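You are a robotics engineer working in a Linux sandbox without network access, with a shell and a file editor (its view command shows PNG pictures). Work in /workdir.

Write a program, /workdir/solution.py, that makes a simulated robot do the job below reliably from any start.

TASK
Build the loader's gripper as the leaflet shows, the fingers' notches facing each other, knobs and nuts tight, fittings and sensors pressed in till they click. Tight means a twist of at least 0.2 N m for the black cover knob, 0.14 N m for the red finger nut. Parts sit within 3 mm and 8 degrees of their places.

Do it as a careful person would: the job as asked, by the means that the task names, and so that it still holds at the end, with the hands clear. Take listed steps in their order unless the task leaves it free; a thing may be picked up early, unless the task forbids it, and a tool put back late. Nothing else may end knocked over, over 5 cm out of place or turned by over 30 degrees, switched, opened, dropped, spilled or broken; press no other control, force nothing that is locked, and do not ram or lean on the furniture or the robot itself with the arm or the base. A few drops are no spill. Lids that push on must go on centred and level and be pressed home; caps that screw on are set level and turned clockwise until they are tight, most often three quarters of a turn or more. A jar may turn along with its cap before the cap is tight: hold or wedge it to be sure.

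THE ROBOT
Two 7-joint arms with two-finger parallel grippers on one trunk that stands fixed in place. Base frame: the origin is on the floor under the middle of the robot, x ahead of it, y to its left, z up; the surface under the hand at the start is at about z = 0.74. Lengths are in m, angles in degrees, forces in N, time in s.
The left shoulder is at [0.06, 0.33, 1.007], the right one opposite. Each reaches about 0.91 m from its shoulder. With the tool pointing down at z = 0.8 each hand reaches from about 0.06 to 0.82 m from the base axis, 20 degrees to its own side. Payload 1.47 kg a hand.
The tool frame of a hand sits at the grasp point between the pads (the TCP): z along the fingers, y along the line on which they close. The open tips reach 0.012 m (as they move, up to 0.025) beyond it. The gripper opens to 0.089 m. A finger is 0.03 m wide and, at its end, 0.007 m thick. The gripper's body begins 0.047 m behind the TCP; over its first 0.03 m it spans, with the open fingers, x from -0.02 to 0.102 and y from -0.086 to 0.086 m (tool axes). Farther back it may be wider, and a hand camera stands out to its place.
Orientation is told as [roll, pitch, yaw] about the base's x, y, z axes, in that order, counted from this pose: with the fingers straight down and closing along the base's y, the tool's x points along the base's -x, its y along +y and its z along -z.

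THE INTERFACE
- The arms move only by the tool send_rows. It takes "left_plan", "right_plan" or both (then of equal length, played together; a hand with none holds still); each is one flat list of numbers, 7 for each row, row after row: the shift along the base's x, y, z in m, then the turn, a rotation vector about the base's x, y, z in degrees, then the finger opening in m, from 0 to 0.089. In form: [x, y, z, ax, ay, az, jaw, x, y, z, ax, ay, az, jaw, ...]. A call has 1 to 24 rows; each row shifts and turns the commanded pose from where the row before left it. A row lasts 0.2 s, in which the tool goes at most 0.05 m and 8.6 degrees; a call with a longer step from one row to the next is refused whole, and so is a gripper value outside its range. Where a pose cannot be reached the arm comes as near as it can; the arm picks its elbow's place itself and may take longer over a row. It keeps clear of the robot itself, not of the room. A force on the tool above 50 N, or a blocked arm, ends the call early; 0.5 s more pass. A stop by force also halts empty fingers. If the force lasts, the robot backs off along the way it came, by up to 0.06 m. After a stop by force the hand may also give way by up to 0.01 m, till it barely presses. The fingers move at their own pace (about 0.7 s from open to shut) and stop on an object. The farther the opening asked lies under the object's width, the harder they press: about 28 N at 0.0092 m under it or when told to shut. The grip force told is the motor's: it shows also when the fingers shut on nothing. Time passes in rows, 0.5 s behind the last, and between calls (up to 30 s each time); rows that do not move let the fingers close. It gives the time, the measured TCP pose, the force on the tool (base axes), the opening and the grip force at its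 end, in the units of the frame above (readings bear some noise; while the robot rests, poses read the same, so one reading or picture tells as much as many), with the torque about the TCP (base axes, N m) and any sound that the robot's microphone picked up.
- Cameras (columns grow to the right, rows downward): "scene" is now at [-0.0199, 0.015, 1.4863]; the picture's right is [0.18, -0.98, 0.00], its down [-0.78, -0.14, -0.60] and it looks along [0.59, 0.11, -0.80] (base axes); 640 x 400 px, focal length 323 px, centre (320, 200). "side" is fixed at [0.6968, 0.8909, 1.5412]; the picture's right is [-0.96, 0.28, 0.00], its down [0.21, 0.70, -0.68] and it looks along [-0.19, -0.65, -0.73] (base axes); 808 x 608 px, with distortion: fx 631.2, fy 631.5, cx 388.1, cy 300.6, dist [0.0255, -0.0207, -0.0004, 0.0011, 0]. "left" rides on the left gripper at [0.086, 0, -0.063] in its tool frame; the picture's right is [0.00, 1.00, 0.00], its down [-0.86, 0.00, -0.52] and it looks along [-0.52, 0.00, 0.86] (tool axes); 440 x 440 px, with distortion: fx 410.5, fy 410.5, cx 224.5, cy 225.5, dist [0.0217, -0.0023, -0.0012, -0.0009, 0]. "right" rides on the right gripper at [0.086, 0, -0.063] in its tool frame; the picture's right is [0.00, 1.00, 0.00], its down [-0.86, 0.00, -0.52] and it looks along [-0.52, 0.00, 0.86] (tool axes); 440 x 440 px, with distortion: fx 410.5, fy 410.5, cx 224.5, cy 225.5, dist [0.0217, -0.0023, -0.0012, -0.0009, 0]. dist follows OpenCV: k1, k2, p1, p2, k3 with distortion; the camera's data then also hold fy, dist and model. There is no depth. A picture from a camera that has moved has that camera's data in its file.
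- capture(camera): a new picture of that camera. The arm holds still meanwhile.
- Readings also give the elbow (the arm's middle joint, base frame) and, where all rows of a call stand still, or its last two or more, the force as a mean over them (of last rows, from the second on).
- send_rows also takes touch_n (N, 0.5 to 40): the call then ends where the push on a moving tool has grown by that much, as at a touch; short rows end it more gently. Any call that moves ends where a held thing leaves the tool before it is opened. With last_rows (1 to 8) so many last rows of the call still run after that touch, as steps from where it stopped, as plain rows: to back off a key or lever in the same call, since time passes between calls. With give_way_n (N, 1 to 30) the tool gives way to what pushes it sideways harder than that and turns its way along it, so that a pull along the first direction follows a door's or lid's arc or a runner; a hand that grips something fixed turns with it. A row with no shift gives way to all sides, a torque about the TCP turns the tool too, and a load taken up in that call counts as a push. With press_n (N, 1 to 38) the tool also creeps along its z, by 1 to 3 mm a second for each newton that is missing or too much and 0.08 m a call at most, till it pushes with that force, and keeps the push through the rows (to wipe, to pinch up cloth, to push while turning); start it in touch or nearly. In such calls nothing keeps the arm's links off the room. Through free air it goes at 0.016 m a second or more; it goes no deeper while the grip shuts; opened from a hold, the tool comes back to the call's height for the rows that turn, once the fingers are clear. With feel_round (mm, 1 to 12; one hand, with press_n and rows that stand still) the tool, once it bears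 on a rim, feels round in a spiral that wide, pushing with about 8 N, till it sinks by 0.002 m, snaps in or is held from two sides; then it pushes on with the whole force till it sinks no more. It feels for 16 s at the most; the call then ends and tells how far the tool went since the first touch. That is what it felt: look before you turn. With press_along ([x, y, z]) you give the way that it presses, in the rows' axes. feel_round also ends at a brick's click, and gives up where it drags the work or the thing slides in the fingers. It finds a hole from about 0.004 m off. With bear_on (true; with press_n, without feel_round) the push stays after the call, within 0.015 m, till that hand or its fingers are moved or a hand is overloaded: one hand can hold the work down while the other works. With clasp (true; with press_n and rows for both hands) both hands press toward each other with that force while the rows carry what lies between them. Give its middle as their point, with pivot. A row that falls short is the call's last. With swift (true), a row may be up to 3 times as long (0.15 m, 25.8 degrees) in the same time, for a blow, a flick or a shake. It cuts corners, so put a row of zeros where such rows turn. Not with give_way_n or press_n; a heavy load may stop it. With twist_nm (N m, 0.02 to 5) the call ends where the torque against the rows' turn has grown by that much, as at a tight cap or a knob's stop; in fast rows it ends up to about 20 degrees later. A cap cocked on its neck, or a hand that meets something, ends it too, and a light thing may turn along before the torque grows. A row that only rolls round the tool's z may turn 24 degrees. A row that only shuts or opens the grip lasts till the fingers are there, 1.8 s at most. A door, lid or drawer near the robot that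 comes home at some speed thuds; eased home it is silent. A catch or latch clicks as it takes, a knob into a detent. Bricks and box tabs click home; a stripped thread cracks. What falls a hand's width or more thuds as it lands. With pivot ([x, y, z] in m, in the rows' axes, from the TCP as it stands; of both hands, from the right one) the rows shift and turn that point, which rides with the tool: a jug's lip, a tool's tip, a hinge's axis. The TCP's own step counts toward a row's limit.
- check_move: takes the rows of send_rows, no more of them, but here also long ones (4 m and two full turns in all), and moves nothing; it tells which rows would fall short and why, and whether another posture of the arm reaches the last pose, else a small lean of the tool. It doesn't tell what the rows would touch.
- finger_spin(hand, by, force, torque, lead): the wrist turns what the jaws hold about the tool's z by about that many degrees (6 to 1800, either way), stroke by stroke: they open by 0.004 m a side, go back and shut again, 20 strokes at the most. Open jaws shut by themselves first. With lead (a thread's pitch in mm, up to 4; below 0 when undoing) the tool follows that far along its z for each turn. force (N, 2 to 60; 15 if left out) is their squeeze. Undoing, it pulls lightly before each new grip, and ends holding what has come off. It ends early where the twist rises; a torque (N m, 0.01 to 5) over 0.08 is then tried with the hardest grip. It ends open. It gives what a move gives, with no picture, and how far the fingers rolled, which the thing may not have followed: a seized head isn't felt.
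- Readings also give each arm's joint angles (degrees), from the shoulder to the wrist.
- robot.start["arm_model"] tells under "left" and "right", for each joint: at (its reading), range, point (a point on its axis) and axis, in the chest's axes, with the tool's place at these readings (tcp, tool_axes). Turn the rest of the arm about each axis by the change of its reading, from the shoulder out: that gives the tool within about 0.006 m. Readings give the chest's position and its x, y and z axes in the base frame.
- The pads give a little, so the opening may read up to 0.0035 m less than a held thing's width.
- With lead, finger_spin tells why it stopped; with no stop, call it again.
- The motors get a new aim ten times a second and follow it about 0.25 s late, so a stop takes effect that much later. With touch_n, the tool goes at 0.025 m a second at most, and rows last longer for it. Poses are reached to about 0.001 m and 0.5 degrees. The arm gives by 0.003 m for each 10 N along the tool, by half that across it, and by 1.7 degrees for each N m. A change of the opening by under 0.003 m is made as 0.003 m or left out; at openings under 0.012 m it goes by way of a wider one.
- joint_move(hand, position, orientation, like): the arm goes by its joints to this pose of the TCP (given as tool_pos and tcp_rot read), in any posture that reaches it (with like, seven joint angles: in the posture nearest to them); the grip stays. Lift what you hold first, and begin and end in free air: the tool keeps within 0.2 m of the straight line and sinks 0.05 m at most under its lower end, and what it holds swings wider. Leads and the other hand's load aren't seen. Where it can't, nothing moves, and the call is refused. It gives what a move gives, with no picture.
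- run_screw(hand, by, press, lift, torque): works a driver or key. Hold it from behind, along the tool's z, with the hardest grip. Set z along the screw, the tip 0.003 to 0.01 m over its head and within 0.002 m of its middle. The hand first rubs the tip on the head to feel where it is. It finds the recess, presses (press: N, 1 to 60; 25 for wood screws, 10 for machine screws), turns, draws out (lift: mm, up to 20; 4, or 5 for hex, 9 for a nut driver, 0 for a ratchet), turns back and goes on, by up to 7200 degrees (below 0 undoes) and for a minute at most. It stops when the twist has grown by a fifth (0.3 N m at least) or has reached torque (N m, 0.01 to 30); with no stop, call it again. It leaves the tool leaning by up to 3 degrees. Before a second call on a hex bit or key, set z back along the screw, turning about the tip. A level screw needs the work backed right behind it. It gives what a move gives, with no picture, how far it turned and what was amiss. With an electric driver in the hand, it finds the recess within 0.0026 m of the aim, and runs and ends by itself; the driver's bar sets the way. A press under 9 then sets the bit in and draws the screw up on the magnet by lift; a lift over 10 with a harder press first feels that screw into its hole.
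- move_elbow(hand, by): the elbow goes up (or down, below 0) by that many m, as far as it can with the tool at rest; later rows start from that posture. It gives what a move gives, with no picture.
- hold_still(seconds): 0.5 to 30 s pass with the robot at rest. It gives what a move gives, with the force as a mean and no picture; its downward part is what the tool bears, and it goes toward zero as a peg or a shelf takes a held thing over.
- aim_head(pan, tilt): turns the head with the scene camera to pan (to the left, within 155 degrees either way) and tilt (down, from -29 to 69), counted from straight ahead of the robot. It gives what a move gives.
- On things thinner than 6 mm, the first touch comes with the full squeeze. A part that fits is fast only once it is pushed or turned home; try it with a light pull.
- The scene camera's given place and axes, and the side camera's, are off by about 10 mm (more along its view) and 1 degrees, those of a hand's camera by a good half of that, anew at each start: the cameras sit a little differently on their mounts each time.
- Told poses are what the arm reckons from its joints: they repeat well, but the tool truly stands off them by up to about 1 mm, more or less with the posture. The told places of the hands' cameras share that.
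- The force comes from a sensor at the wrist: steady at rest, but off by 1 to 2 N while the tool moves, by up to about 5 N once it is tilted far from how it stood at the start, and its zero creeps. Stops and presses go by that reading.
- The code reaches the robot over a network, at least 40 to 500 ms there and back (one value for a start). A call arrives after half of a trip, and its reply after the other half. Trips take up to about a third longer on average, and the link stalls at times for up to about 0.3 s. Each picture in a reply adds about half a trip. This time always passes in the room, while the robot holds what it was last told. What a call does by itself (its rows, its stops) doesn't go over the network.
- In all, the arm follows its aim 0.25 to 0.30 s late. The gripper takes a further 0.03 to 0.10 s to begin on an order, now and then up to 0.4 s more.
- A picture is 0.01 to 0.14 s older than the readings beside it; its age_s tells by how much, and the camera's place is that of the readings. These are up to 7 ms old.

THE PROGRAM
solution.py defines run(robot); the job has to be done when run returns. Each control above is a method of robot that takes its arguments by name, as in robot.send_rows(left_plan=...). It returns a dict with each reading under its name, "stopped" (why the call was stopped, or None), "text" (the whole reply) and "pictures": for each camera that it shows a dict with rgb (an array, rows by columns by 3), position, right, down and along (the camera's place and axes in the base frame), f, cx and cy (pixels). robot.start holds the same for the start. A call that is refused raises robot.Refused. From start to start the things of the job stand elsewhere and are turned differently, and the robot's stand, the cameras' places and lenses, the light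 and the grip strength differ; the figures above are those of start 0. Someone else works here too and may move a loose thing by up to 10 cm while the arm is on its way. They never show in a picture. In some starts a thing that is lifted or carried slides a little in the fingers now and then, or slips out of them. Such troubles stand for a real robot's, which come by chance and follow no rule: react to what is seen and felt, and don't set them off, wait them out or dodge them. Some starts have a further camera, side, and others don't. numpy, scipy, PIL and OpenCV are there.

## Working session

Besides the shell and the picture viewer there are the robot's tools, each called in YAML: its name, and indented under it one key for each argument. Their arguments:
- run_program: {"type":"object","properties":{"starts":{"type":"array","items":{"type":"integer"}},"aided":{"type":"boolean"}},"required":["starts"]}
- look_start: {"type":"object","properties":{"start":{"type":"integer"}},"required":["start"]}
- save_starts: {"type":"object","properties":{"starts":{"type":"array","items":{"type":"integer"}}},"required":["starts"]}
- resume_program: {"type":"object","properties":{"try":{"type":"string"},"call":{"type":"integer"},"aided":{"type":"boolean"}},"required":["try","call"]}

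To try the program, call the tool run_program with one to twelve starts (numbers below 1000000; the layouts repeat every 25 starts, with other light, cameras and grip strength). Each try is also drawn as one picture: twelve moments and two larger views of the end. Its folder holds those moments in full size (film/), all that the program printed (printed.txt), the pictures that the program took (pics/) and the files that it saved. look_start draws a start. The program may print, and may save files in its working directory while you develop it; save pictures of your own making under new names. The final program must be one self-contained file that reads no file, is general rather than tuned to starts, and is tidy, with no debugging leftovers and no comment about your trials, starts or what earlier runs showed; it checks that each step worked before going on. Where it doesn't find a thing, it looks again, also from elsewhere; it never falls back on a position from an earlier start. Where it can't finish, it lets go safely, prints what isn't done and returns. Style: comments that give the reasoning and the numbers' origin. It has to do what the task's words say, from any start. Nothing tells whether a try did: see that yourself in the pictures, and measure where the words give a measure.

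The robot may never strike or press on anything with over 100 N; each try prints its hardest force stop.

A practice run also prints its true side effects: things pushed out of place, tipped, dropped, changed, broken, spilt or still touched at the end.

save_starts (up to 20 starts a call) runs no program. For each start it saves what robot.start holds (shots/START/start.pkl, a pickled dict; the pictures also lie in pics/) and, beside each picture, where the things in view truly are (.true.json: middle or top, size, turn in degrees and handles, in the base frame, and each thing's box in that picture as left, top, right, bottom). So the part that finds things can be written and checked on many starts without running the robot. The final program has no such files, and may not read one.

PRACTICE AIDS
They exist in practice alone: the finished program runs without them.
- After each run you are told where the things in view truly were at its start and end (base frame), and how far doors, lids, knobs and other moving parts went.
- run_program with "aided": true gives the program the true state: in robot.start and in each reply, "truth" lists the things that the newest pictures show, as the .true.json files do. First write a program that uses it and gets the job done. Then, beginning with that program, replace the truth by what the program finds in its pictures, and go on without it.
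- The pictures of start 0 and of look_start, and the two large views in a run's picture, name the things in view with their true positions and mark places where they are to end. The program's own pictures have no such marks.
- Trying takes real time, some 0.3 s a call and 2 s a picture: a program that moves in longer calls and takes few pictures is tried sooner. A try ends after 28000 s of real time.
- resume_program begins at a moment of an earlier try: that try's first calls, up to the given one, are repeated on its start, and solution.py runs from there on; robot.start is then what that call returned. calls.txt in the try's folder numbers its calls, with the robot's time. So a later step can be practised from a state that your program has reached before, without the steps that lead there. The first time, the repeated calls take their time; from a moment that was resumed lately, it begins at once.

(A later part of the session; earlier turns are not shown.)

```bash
                arm, view = self.view_of([arm] if arm else self.arms, thing.middle, 0.18, (5, 15, 25), unlike=views)
                views.append(view)
            support, T = self.examine(arm, views[-1], step)
            if support > 0.55 and step.accepts(self.scene, T, higher):
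                if thing.kind is RACK:
                    thing.pose = flat_pose(*T[:2, 3], thing.pose[2, 3], yaw_of(T))
                return T
        thing.pose, thing.fixed, step.thing, self.scene.lost = T, False, None, thing
        raise Trouble(f"the {step.name} does not sit in its place")

    # ---- the steps

    def fetch(self, step):
        """Takes a part for the step, by way of other spots if need be; gives the arm that holds it."""
        for _ in range(5):
            thing, plan = self.locate(step)
            if plan.final:
                log("  plan", plan.arm.hand, plan.cost, tilt_of(thing.pose @ plan.grasp.taking), plan.goal[:3, 3], plan.grasp.opening)  #DEV
                self.pick(thing, plan)
                step.alike = inverse(step.place(self.scene)) @ plan.goal
                return plan.arm
            thing = self.relocate(thing, plan)
            thing.pose = step.kind.settled(thing.pose, self.scene.level)
        raise Trouble(f"the {step.kind.name} could not be brought within reach")

    def rescue(self, step):
        """Finds the lost part and, unless it has fallen into its place, lays it in its usual rest on the mat."""
        scene, kind = self.scene, step.kind
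        for _ in range(8):
            near_by = scene.lost in scene.things
            if not self.hunt():
                if not near_by:
                    scene.lost = None  # a survey of the whole mat will follow
                    return
            elif near_by:
                thing = scene.lost
                if step.accepts(scene, thing.pose, step.mouth if step.twist else step.drop * step.clicks):
                    scene.forget(thing)
                    return self.put_in_place(step)
                settled = kind.settled(thing.pose, scene.level)
                if kind.tipped_by(thing.pose[2, :3]) < 7 and thing.middle[2] < apply(settled, kind.middle)[2] + 2.5 * MM:
                    scene.forget(thing)
                    return scene.things.append(Thing(kind, settled))
                plan = plan_righting(scene, self.arms, thing)
                if not plan.arm:
                    raise Trouble(f"no way was found to free the {kind.name}")
                scene.lost = self.relocate(thing, plan)
        raise Trouble(f"the {kind.name} could not be laid the right way up")

    def put_in_place(self, step):
        step.thing = Thing(step.kind, step.seat(self.scene), fixed=True)
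        self.scene.things.append(step.thing)

    def take_on_stud(self, step):
        """Grips a knob or nut anew whose screwing was broken off; gives the arm and its pose when home."""
        T, kind = self.confirm(None, step, step.mouth), step.kind
        thing, heights = step.thing, self.scene.heights(without=step.thing)
        thing.pose = T = flat_pose(*T[:3, 3], yaw_of(T))
        plan = best_move(self.arms, kind, T, grasps_of(self.scene, kind, T, heights), [T], heights, step.lean)
        if not plan.arm:
            raise Trouble(f"there is no room to grip the {step.name}")
        self.pick(thing, plan)
        return plan.arm, raised(plan.arm.tool, step.seat(self.scene)[2, 3] - T[2, 3])

    def mount(self, step):
        """Does a step, or what is left of it."""
        arm = None
        if self.scene.lost:
            self.rescue(step)
        if not step.thing or step.twist:
            if step.thing:
                arm, seated = self.take_on_stud(step)
            else:
                arm = self.fetch(step)
                seated = self.insert(arm, step)
            self.put_in_place(step)
            if step.twist:
                self.screw(arm, step, seated)
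                if step.parent:
                    self.centre_slide(arm, step)
            else:
                self.let_go(arm)
            arm.rise(0.045)
        if step.clicks:
            self.confirm(arm, step, step.drop + 2 * MM)
            arm = self.press(step)
        self.confirm(arm, step)
        step.done = True

    def recover(self):
        """Brings both hands, empty, into free air."""
        for arm in self.arms:
            load = arm.load
            if load and arm.gripping:
                refuge, load.refuge = load.refuge, None  # should the way there fail, it is set down where it is
                self.scene.lost = self.set_down(arm, refuge)
            elif load:
                log("SLIP", load.kind.name, arm.tool[:3, 3], load.refuge[:3, 3] if load.refuge is not None else None)  #DEV
                self.scene.lost, arm.load = Thing(load.kind, arm.tool @ load.local), None
            elif arm.gripping:
                arm.set_jaw(arm.width + CLEAR)
            if self.scene and arm.tool[2, 3] < self.scene.level + 0.15:
                arm.rise(0.04)
            arm.move_by_joints(arm.tool, arm.joints)  # this sets the commanded pose anew

    def persist(self, action, *arguments):
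        """Tries an action up to eight times; True once it has worked."""
        for attempt in range(8):
            try:
                if attempt:
                    self.recover()
                action(*arguments)
                return True
            except (Trouble, self.robot.Refused) as trouble:
                print(f"Trouble: {trouble}")
                log("TROUBLE", trouble)  #DEV
        return False

    def withdraw(self):
        self.recover()
        for arm in self.arms:
            self.park(arm)

    def build(self):
        """Works through the leaflet until a step fails, then lets go and draws the hands back."""
        if dev_restore(self) or self.persist(self.survey):  #DEV
        if self.persist(self.survey):  #FINAL
            for step in self.steps:
                if step.thing: step.done = True; continue  #DEV
                if dev_save(self, step): break  #DEV
                if not self.persist(self.mount, step):
                    break
        self.persist(self.withdraw)
        left = [step.name for step in self.steps if not step.done]
        print(f"Not done: {', '.join(left)}." if left else "The gripper is built.")


def run(robot):
    Job(robot).build()
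''')
sub('80_job.py', '''    """A part in the hand: its pose in the tool frame, the opening that holds it, and where it lay."""

    def __init__(self, kind, local, width, origin):
        self.kind, self.local, self.width, self.origin = kind, local, width, origin
''', '''    """A part in the hand: its pose in the tool frame, the opening that holds it, and where it can be put back."""

    def __init__(self, kind, local, width, refuge):
        self.kind, self.local, self.width, self.refuge = kind, local, width, refuge
''')
sub('05_dev.py', "    if DEV['stop'] == job.steps.index(step): raise Trouble('dev stop')  #DEV", "    return DEV['stop'] == job.steps.index(step)  #DEV")
sub('05_dev.py', "DEV = dict(", """def log_hunt(scene, views, lost, reach):  #DEV
    with open('hunts.pkl', 'ab') as f: pickle.dump(dict(kind=lost.kind.name, last=lost.pose, reach=reach, views=[(v.number, v.pose) for v in views], things=[(t.kind.name, t.pose, t.fixed) for t in scene.things]), f)  #DEV
DEV = dict(""")
E
python3 /tmp/e3.py && python3 tools/build.py && python3 -m pyflakes solution.py 2>/dev/null | head; grep -n "Grip(" src/25_parts.py; grep -n "grips\|repose\|self.go(" src/*.py
```

```text
2450 lines
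126:    [Rest(period=0)], Grip((0, 0, 21), ALL_ROUND, 17, 7, 0), spins(15))
127:RACK = Kind("rack", rack_shape(), [Rest()], Grip((0, 0, 34), (0, 90), 14, 11, 2))
130:    Grip((0, 0, 3), (90,), 58.5, 5, 0), with_flips(spins(180), 6))
135:    [Rest(period=45)], Grip((0, 0, 10), np.arange(22.5, 180, 45), 28.5, 5.5, -1), spins(15))
138:    [Rest(period=90)], Grip((0, 0, 6), (0, 90), 26, 4, -2.5), with_flips(spins(90), 11.9))
141:    [Rest()], Grip((-6, 0, 7), (90,), 40, 4.5, -2), with_flips(spins(360), 14))
145:    [Rest(period=0)], Grip((0, 0, 10), ALL_ROUND, 24, 5.5, -1), spins(15))
149:    [Rest(ON_SIDE)], Grip((0, 0, 28), ALL_ROUND, 17, 7, 3), spins(10))
154:    [Rest(ON_SIDE)], Grip((0, 0, 22), ALL_ROUND, 18.8, 6.5, 3), spins(10))
```

```bash
cd /workdir && ls && wc -l src/*.py && cat src/05_dev.py src/10_base.py
```

```text
backup_016.py
backup_018.py
exp
pics
runs
shots
solution.py
src
src_018_backup
start0
tools
v
    34 src/05_dev.py
    96 src/10_base.py
   171 src/20_shape.py
   156 src/25_parts.py
   143 src/30_view.py
   203 src/40_see.py
   277 src/50_scene.py
   152 src/55_hunt.py
   220 src/60_arm.py
   303 src/70_plan.py
   698 src/80_job.py
  2453 total
import numpy as np, pickle, time, os  #DEV
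_LOG = []  #DEV
def log(*a):  #DEV
    if not _LOG: _LOG.append(open('log.txt', 'a') if not os.path.exists('/workdir/src') or os.getcwd() != '/workdir' else __import__('sys').stdout)  #DEV
    with np.printoptions(precision=4, suppress=True, linewidth=250): _LOG[0].write(' '.join(f'{v:.4g}' if isinstance(v, float) else str(v) for v in a) + '\n'); _LOG[0].flush()  #DEV
def log_reply(arm, n, options):  #DEV
    r = arm.reply; known = ('left_', 'right_', 'chest', 'head', 't:', 'left joints', 'right joints')  #DEV
    extra = [l[:110] for l in r['text'].split('\n') if not l.startswith(known)]  #DEV
    log(f"    #{getattr(arm.robot, '_n', 0)} t={r['t']} {arm.hand[0]} {n} {options if len(options) else ''}", (arm.tool[:3, 3] * 1000).round(1), r[arm.hand + '_tcp_rot'], 'e', ((arm.tool - arm.aim)[:3, 3] * 1000).round(1), 'F', arm.force, 'Mz', arm.moment[2], 'w', arm.width, arm.joints.round().astype(int), *extra)  #DEV
def log_view(arm, view):  #DEV
    view.number = getattr(arm.robot, '_n', 0); log(f"    #{view.number} pic {arm.hand}")  #DEV
    with open('views.pkl', 'ab') as f: pickle.dump(dict(n=view.number, hand=arm.hand, tool=arm.tool, width=arm.width, mount=arm.mount, told=view.told), f)  #DEV
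def log_fit(view, kind, T):  #DEV
    with open('fits.pkl', 'ab') as f: pickle.dump((view.number, kind.name, T), f)  #DEV
def log_hunt(scene, views, lost, reach):  #DEV
    with open('hunts.pkl', 'ab') as f: pickle.dump(dict(kind=lost.kind.name, last=lost.pose, reach=reach, views=[(v.number, v.pose) for v in views], things=[(t.kind.name, t.pose, t.fixed) for t in scene.things]), f)  #DEV
DEV = dict(state=None, stop=None, skip=())  #DEV
def dev_save(job, step):  #DEV
    call = DEV.get('offset', 0) + getattr(job.robot, '_n', 1) - 1; log(f"STEP {job.steps.index(step)} {step.name} at #{getattr(job.robot, '_n', 0)} call {call} real {time.time() - _T0:.0f}")  #DEV
    sc = job.scene; st = dict(call=call, arms=[dict(offset=a.offset, mount=a.mount, aim=a.aim, jaw=a.jaw, tool=a.tool, joints=a.joints, kin=vars(a.kinematics)) for a in job.arms], relief=np.round(sc.relief * 1000).astype(np.int16),  #DEV
        things=[(t.kind.name, t.pose, t.merit, t.fixed, [s.thing for s in job.steps].index(t) if t in [s.thing for s in job.steps] else -1) for t in sc.things])  #DEV
    open(f"state{job.steps.index(step)}.z", 'wb').write(__import__('zlib').compress(pickle.dumps(st)))  #DEV
    return DEV['stop'] == job.steps.index(step)  #DEV
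def dev_restore(job):  #DEV
    if not DEV['state']: return False  #DEV
    st = pickle.loads(__import__('zlib').decompress(DEV['state'])); kinds = {k.name: k for k in globals().values() if isinstance(k, Kind)}  #DEV
    DEV['offset'] = st.get('call', 303)  #DEV
    for a, d in zip(job.arms, st['arms']): a.mount, a.aim, a.jaw = d['mount'], d['aim'], d['jaw']; vars(a.kinematics).update(d['kin']); a.offset = d.get('offset', a.offset)  #DEV
    sc = job.scene = Scene(st['things'][0][1]); sc.relief = st['relief'] / 1000  #DEV
    for name, T, merit, fixed, i in st['things'][1:]:  #DEV
        t = Thing(kinds[name], T, merit); t.fixed = fixed; sc.things.append(t)  #DEV
        if i >= 0: job.steps[i].thing = t; job.steps[i].alike = inverse(job.steps[i].place(sc)) @ T if not job.steps[i].parent and t.kind is not RACK else np.eye(4)  #DEV
    return True  #DEV
_T0 = time.time()  #DEV
import functools
import itertools

import cv2
import numpy as np
from scipy import ndimage, optimize
from scipy.spatial.transform import Rotation

MM = 0.001
UP = np.array([0.0, 0.0, 1.0])
DOWN_TOOL = np.diag([-1.0, 1.0, -1.0])  # tool axes at roll = pitch = yaw = 0
HANDS = ("left", "right")


class Trouble(Exception):
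    """A step did not work out; the caller looks again and retries."""


# --------------------------------------------------------------------------
# Poses: 4 x 4 matrices, metres; angles in degrees
# --------------------------------------------------------------------------

def turn(vector):
    return Rotation.from_rotvec(vector, degrees=True).as_matrix()


def turn_vector(matrix):
    return Rotation.from_matrix(matrix).as_rotvec(degrees=True)


def pose(position=(0, 0, 0), axes=None):
    T = np.eye(4)
    T[:3, 3] = position
    if axes is not None:
        T[:3, :3] = axes
    return T


def flat_pose(x, y, z, yaw=0.0):
    return pose((x, y, z), turn((0, 0, yaw)))


def inverse(T):
    return pose(-T[:3, :3].T @ T[:3, 3], T[:3, :3].T)


def apply(T, points):
    return np.asarray(points, float) @ T[:3, :3].T + T[:3, 3]


def apply_each(poses, points):
    """The points under each of many poses."""
    return points @ poses[:, :3, :3].transpose(0, 2, 1) + poses[:, None, :3, 3]


def shifted(T, shift):
    return pose(T[:3, 3] + shift, T[:3, :3])


def raised(poses, height):
    higher = np.array(poses, float)
    higher[..., 2, 3] += height
    return higher


def nudged(T, six):
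    """T shifted (mm) and turned (degrees) along its own axes."""
    return T @ pose(np.asarray(six[:3]) * MM, turn(six[3:]))


def yaw_of(T):
    return np.degrees(np.arctan2(T[1, 0], T[0, 0]))


def wrap(angle, period=360.0):
    return (angle + period / 2) % period - period / 2


def unit(v):
    return v / np.linalg.norm(v, axis=-1, keepdims=True)


def apart(A, B):
    """Distance and angle between two poses."""
    return (np.linalg.norm(A[:3, 3] - B[:3, 3]),
            np.linalg.norm(turn_vector(A[:3, :3] @ B[:3, :3].T)))


def tool_axes(yaw, pitch=0.0, roll=0.0):
    """Pitch above 0 raises the camera's side of the hand."""
    return Rotation.from_euler("xyz", (roll, pitch, yaw), degrees=True).as_matrix() @ DOWN_TOOL


def tilt_of(tools):
    """How far tool poses lean from pointing straight down."""
    return np.degrees(np.arccos(np.clip(-tools[..., 2, 2], -1, 1)))
```

```bash
cd /workdir && cat src/70_plan.py
```

```text
# --------------------------------------------------------------------------
# The leaflet's steps, and planning how to get a part from the mat to its place
# --------------------------------------------------------------------------

class Step:
    """One part to mount: its place `at` (x, y, z in mm, yaw) on its parent, the body by default.

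    mouth: how far over its place the part meets what guides it (mm).
    top: how far over its place the highest thing under it reaches.
    drop: how far over its place the fingers may let go of it.
    lean: how far the hand may lean while it holds the part there.
    twist: the twist (N m) that the task calls tight, for what is screwed on.
    """

    def __init__(self, name, kind, at, mouth, top=0.0, drop=0.0, lean=31, parent=None, twist=None, clicks=False):
        self.name, self.kind, self.parent, self.lean = name, kind, parent, lean
        self.local = flat_pose(*np.array(at[:3]) * MM, at[3])
        self.mouth, self.top, self.drop = mouth * MM, max(top, mouth) * MM, drop * MM
        self.twist, self.clicks = twist, clicks
        self.alike = np.eye(4)  # which of the poses that count as its place the part takes
        self.thing = None  # set once the part is in its place
        self.done = False

    def place(self, scene):
        return (self.parent.thing if self.parent else scene.body).pose @ self.local

    def seat(self, scene):
        return self.place(scene) @ self.alike

    def accepts(self, scene, T, higher=0.0):
        """Whether a part at pose T sits in the place, or up to so much higher; if so, notes which way round."""
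        place, middle = self.place(scene), self.kind.middle
        alike = min(self.kind.alike, key=lambda alike: apart(place @ alike, T)[1])
        seat = place @ alike
        shift = apply(T, middle) - apply(seat, middle)
        # The task allows 3 mm and 8 degrees. Round parts have a pose that counts every 15 degrees.
        near = np.linalg.norm(shift[:2]) < 2.5 * MM and shift[2] < 2.5 * MM + higher
        if near and T[:3, 2] @ seat[:3, 2] > np.cos(np.radians(6)) and apart(seat, T)[1] < 10:
            self.alike = alike
            return True
        return False


def leaflet_steps():
    """The posts stand in the middle of the cover's slots, 53 mm out; the left rack's bar runs in front."""
    sides = (("left", 1), ("right", -1))
    racks = [Step(f"{name} rack", RACK, (0, 53 * side, 36.2, 90 * side), 12, top=28) for name, side in sides]
    steps = [Step("pinion", PINION, (0, 0, 36.2, 0), 22), *racks,
             Step("cover", COVER, (0, 0, 48, 90), 16, top=43, drop=3.5)]
    steps += [Step(f"{name} knob", KNOB, (0, 98 * side, 54, 0), 9.2, lean=3, twist=0.2) for name, side in sides]
    for kind, height, options in ((RISER, 19.5, {}), (FINGER, 31.5, {}), (NUT, 45.5, {"lean": 3, "twist": 0.14})):
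        mouth = 55 - height if kind is NUT else 44.5 - height  # the stud's top, or the post's
        steps += [Step(f"{name} {kind.name}", kind, (0, 0, height, 0), mouth, top=55 - height, parent=rack, **options)
                  for (name, _), rack in zip(sides, racks)]
    for kind, out in ((FITTING, 26), (SENSOR, 80)):
        steps += [Step(f"{name} {kind.name}", kind, (-50, out * side, 18, 0), 12, drop=5.5, lean=42, clicks=True)
                  for name, side in sides]
    return steps


class Grasp:
    """The tool's pose in the part's frame as it takes the part (`taking`) and then holds it (`local`).

    They differ where the fingers close askew and so turn the part square to themselves.
    """

    def __init__(self, taking, local, opening, cost=0.0):
        self.taking, self.local, self.opening, self.cost = taking, local, opening, cost


class Plan:
    """An arm takes a thing with a grasp and brings it to `goal`: its place (`final`), or else a stop on the way."""

    def __init__(self, cost=np.inf, arm=None, grasp=None, goal=None):
        self.cost, self.arm, self.grasp, self.goal = cost, arm, grasp, goal
        self.final = False

    @property
    def shoves(self):
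        """Whether the fingers stay shut and push the thing along."""
        return self.grasp.opening == 0


PITCHES = (0, 10, -10, 20, -20, 30, -30, 40, 50, 60)  # past 60 the gripper's body meets the table, past -30 its camera
RELEASE = 6 * MM  # how much the fingers open to let go
HEADROOM = 0.05  # the hand comes and goes by a pose about this much higher


def pad_pose(grip, middle, axes, aside, depth):
    """The tool pose that has a grip's middle between the pads, `aside` of their middle and `depth` from their tips."""
    return pose(middle - axes @ (aside, 0, tip_reach(grip.width) - depth), axes)


def grasps_of(scene, kind, T, heights, skews=(0,)):
    """The grasps for which there is room around a part that lies in its usual rest at pose T."""
    grip, grasps = kind.grip, []
    middle = apply(T, grip.middle)
    floor = max(scene.level + 1.5 * MM, middle[2] - grip.depth)  # of the pads' lowest corner
    for skew in skews:
        tools = []
        for (x, y, z), flip, pitch in itertools.product(grip.lines @ T[:3, :3].T, (0, 180), PITCHES):
            if abs(z) < 0.2:
                lean = np.radians(abs(pitch))
                aside = min(10, 0.225 * abs(pitch)) * MM  # a leaning pad takes the part near its low corner
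                depth = min(grip.depth, (middle[2] - floor - (15.5 * MM - aside) * np.sin(lean)) / np.cos(lean))
                axes = tool_axes(np.degrees(np.arctan2(-x, y)) + flip + skew, pitch)
                tools.append(pad_pose(grip, middle, axes, -np.sign(pitch) * aside, depth))
        tools = np.array(tools)
        squared = flat_pose(*middle, skew) @ pose(-middle) @ T
        span = round(grip.width + 0.031 * np.sin(np.radians(abs(skew))), 4)
        # Where it is cramped, the fingers open less or stay higher.
        choices = [(min(span + spare, WIDE_OPEN), rise) for rise in (0, 3 * MM, 6 * MM) for spare in (12 * MM, 6 * MM)
                   if not rise or floor + rise <= middle[2] - grip.least]
        costs = np.full((len(choices), len(tools)), np.inf)
        for row, (opening, rise) in enumerate(choices):
            todo = costs.min(0) > 0.7 * row
            costs[row, todo] = 0.7 * row + heights.crowding(raised(tools[todo], rise), grip.width, opening)
        for tool, row, cost in zip(tools, costs.argmin(0), costs.min(0)):
            opening, rise = choices[row]
            if np.isfinite(cost):
                tool = raised(tool, rise)
                cost += scene.ill_fame(tool) + tilt_of(tool) / 15 + abs(skew) / 10
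                grasps.append(Grasp(inverse(T) @ tool, inverse(squared) @ tool, opening, cost))
    return grasps


def best_move(arms, kind, T, grasps, goals, heights, lean, drop=0.0, onward=0.0):
    """The cheapest Plan from pose T to one of the goals, each of which has an `onward` cost."""
    best = Plan()
    if not grasps:
        return best
    takings = T @ np.array([grasp.taking for grasp in grasps])
    ends = np.array(goals)[None] @ np.array([grasp.local for grasp in grasps])[:, None]
    upright = tilt_of(ends) <= lean
    if not upright.any():
        return best
    # With round parts many pairs of grasp and goal end in the same tool pose.
    _, first, again = np.unique(np.round(ends[upright].reshape(-1, 16) + 1e-5, 3), axis=0,
                                return_index=True, return_inverse=True)
    distinct = ends[upright][first]
    room = 0.5 * heights.crowding(raised(distinct, drop), kind.grip.width, kind.grip.width + RELEASE)
    for arm in arms:
        put = room + tilt_of(distinct) / 10
        # More to spare here, as the hand has to make up for a part that slides in the fingers.
        put[np.isfinite(put)] += arm.kinematics.strain(distinct[np.isfinite(put)], HEADROOM, spare=12)
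        costs = np.full(upright.shape, np.inf)
        costs[upright] = put[again.ravel()]
        useful = np.isfinite(costs).any(1)
        costs[useful] += arm.kinematics.strain(takings[useful], HEADROOM)[:, None]
        costs += np.array([grasp.cost for grasp in grasps])[:, None] + onward
        i, j = np.unravel_index(costs.argmin(), costs.shape)
        if costs[i, j] < best.cost:
            best = Plan(costs[i, j], arm, grasps[i], goals[j])
    return best


HANDY = np.array([0.45, 0.0])  # around here both hands reach in any yaw


def free_spot(scene, heights, kind):
    spots = HANDY + np.array(list(itertools.product(np.arange(-0.09, 0.13, 0.01), np.arange(-0.25, 0.25, 0.01))))
    room = np.minimum(heights.room(scene.level)[cells_of(spots)], kind.radius + 0.055)
    return spots[np.argmax(room - 0.1 * np.linalg.norm(spots - HANDY, axis=1))]


def plan_for(scene, arms, thing, step):
    """Straight to the place if one arm can do that; else to a spot from which one can."""
    kind, heights = thing.kind, scene.heights(without=thing)
    places = [step.place(scene) @ alike for alike in kind.alike]

    def direct(T):
        return best_move(arms, kind, T, grasps_of(scene, kind, T, heights), places, heights, step.lean, step.drop)

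    plan = direct(thing.pose)
    if plan.arm:
        plan.final = True
        return plan
    spot, rest = free_spot(scene, heights, kind), kind.rests[-1]
    period = rest.period or 30
    stops, onward = [], []
    for yaw in np.arange(0, period, 30):
        T = kind.lying(rest, *spot, scene.level, yaw)
        if heights.gaps(heights.loose, [T], kind.skin[::7])[0] > -MM:
            cost = direct(T).cost
            for spin in np.arange(0, 360, period):
                stops.append(kind.lying(rest, *spot, scene.level, yaw + spin))
                onward.append(cost)
    for skews in ((0,), (-15, 15, -30, 30)) if stops else ():
        grasps = grasps_of(scene, kind, thing.pose, heights, skews)
        plan = best_move(arms, kind, thing.pose, grasps, stops, heights, 62, 3 * MM, np.array(onward))
        if plan.arm:
            return plan
    return plan_shove(scene, arms, thing)


def tumbled_grasps(scene, thing, heights):
    """The grasps for which there is room around a part that lies any way up."""
    grip, T = thing.kind.grip, thing.pose
    lines, tools, costs = grip.lines @ T[:3, :3].T, [], []
    for x, y, z in np.r_[lines, -lines]:
        roll = np.degrees(np.arcsin(np.clip(z, -1, 1)))
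        square_on = turn((0, 0, np.degrees(np.arctan2(-x, y)))) @ turn((roll, 0, 0))
        for pitch in PITCHES if abs(roll) < 42 else ():
            axes = square_on @ tool_axes(0, pitch)
            for along, aside, depth in itertools.product((0, -3, 2), (0, -7, 7), (5, 2)):  # mm
                tools.append(pad_pose(grip, apply(T, grip.middle + along * MM * UP), axes, aside * MM, depth * MM))
                costs.append(abs(roll) / 10 + abs(pitch) / 30 + abs(along) / 4 + abs(aside) / 14 + 1 - depth / 5)
    tools, costs, grasps = np.reshape(tools, (-1, 4, 4)), np.array(costs), []
    for spare, dearer in ((12 * MM, 0), (6 * MM, 1)):
        crowding = heights.crowding(tools, grip.width, grip.width + spare)
        hand = np.concatenate(hand_points(grip.width + spare, grip.width + spare))[::2]
        fits = np.isfinite(crowding)
        for rise in (0, 0.007, 0.015, 0.03):  # nor may the hand meet the part itself on its way down
            fits[fits] = ~thing.kind.shape.contains(apply_each(inverse(T) @ raised(tools[fits], rise), hand)).any(1)
        grasps += [Grasp(inverse(T) @ tool, inverse(T) @ tool, grip.width + spare, cost + dearer + scene.ill_fame(tool))
                   for tool, cost in zip(tools[fits], (costs + crowding)[fits])]
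        tools, costs = tools[~fits], costs[~fits]
    return grasps


def plan_righting(scene, arms, thing):
    """Lays a tumbled part on the open mat, turned toward its usual rest as far as the hand can pitch."""
    kind, heights = thing.kind, scene.heights(without=thing)
    grasps = tumbled_grasps(scene, thing, heights)
    if not grasps:
        return plan_shove(scene, arms, thing)
    holds = np.array([grasp.local for grasp in grasps])
    fingers, rest = hand_points(kind.grip.width, kind.grip.width + RELEASE)
    costs, lows = np.zeros((2, len(PITCHES), len(grasps)))
    for row, pitch in enumerate(PITCHES):
        up = tool_axes(0, pitch)[2]
        ups = holds[:, :3, :3] @ up  # in the part's frame
        part_low = (kind.skin[::9] @ ups.T).min(0) - (holds[:, :3, 3] * ups).sum(1)
        lows[row] = np.minimum(part_low, min((fingers @ up).min() - 1 * MM, (rest @ up).min() - 5 * MM))
        # Tipped by under 25 degrees a part settles by itself; else it had best lie square, on its side.
        tipped = kind.tipped_by(ups)
        costs[row] = tipped / 12 + (tipped > 25) * (6 + np.abs(wrap(tipped, 90)) / 10) + (part_low - lows[row]) / (2 * MM)
    totals = costs.min(0) + [grasp.cost for grasp in grasps]
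    totals = np.array([totals + arm.kinematics.strain(thing.pose @ holds, HEADROOM) for arm in arms])
    spot = free_spot(scene, heights, kind)
    for index in np.argsort(totals, axis=None)[:min(np.isfinite(totals).sum(), 30)]:
        arm, i = arms[index // len(grasps)], index % len(grasps)
        row, middle = costs[:, i].argmin(), apply(inverse(holds[i]), kind.middle)
        ends = np.array([pose((*(spot - (axes @ middle)[:2]), scene.level - lows[row, i]), axes)
                         for axes in (tool_axes(yaw, PITCHES[row]) for yaw in range(0, 360, 20))])
        goals = ends @ inverse(holds[i])
        put = arm.kinematics.strain(ends, HEADROOM) + heights.crowding(ends, kind.grip.width, kind.grip.width + RELEASE)
        put[heights.gaps(heights.loose, goals, kind.skin[::7]) < -2 * MM] = np.inf
        if np.isfinite(put.min()):
            return Plan(totals.flat[index], arm, grasps[i], goals[put.argmin()])
    return plan_shove(scene, arms, thing)


def shoving_poses(thing, way):
    """Tool poses with the shut fingers 4 mm behind a part, to push it that way; and their costs."""
    skin, across = apply(thing.pose, thing.kind.skin), np.cross(UP, way)
    foot, top = skin[:, 2].min(), skin[:, 2].max()
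    # A low push slides a part. A high one topples it, which suits one that stands on edge.
    levels = [foot + 2 * MM, foot + 0.55 * (top - foot), top - 4 * MM]
    tools, costs = [], []
    for yaw, pitch, (rank, level) in itertools.product((0, 90, 180, 270), (0, 20, 40), enumerate(levels)):
        axes = tool_axes(np.degrees(np.arctan2(way[1], way[0])) + yaw, pitch)
        fingers = hand_points(0.0, 0.0)[0] @ axes.T
        lift = level - fingers[:, 2].min()
        tips = fingers[fingers[:, 2] + lift < level + 4 * MM]
        met = skin[skin[:, 2] > level]
        behind = (met @ way).min() - 4 * MM - (fingers[fingers[:, 2] + lift < top] @ way).max()
        for aside in (0, -8 * MM, 8 * MM):
            tools.append(pose(behind * way + ((met.mean(0) - tips.mean(0)) @ across + aside) * across + lift * UP, axes))
            costs.append(abs(rank - thing.tumbled) + pitch / 20 + abs(aside) / (8 * MM) + (yaw % 180 == 0) / 2)
    return np.array(tools), np.array(costs)


def plan_shove(scene, arms, thing):
    """Pushes a part that no grasp reaches toward open mat."""
    kind, heights = thing.kind, scene.heights(without=thing)
    room, half = heights.room(scene.level), np.ptp(kind.skin, axis=0) / 2
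    # The part may graze what it lies against, so only its core has to pass.
    core = apply(thing.pose, kind.middle + (kind.skin[::5] - kind.middle) * (1 - 2.5 * MM / half)) + MM * UP
    pushes = []
    for way in np.c_[polar(1.0, yaw_of(scene.body.pose) + np.arange(0, 360, 15)), np.zeros(24)]:
        shifts = np.outer(np.arange(0.01, 0.22, 0.01), way)
        free = np.minimum.accumulate(heights.gaps(heights.exact, [pose(shift) for shift in shifts], core)) > 0
        for shift in shifts[free][3::3]:
            end = thing.middle + shift
            worth = min(room[cells_of(end)], 0.08) - 0.3 * max(0.25, np.linalg.norm(end[:2] - HANDY))
            pushes.append((0.15 * np.linalg.norm(shift) - worth, way, shift))
    for _, way, shift in sorted(pushes, key=lambda push: push[0]):
        tools, costs = shoving_poses(thing, way)
        costs += [scene.ill_fame(tool) for tool in tools]
        for share in np.linspace(0, 1, int(np.linalg.norm(shift) / 0.012) + 1):
            left = np.isfinite(costs)
            costs[left] += 0.1 * heights.crowding(pose(share * shift) @ tools[left], 0.0, 0.0)
        tools, costs = tools[np.isfinite(costs)], costs[np.isfinite(costs)]
        costs = np.array([costs + arm.kinematics.strain(tools, HEADROOM) + arm.kinematics.strain(pose(shift) @ tools, HEADROOM)
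                          for arm in arms])
        if np.isfinite(costs).any():
            which, i = np.unravel_index(costs.argmin(), costs.shape)
            taking = inverse(thing.pose) @ tools[i]
            return Plan(costs.min(), arms[which], Grasp(taking, taking, 0.0), shifted(thing.pose, shift))
    return Plan()
```

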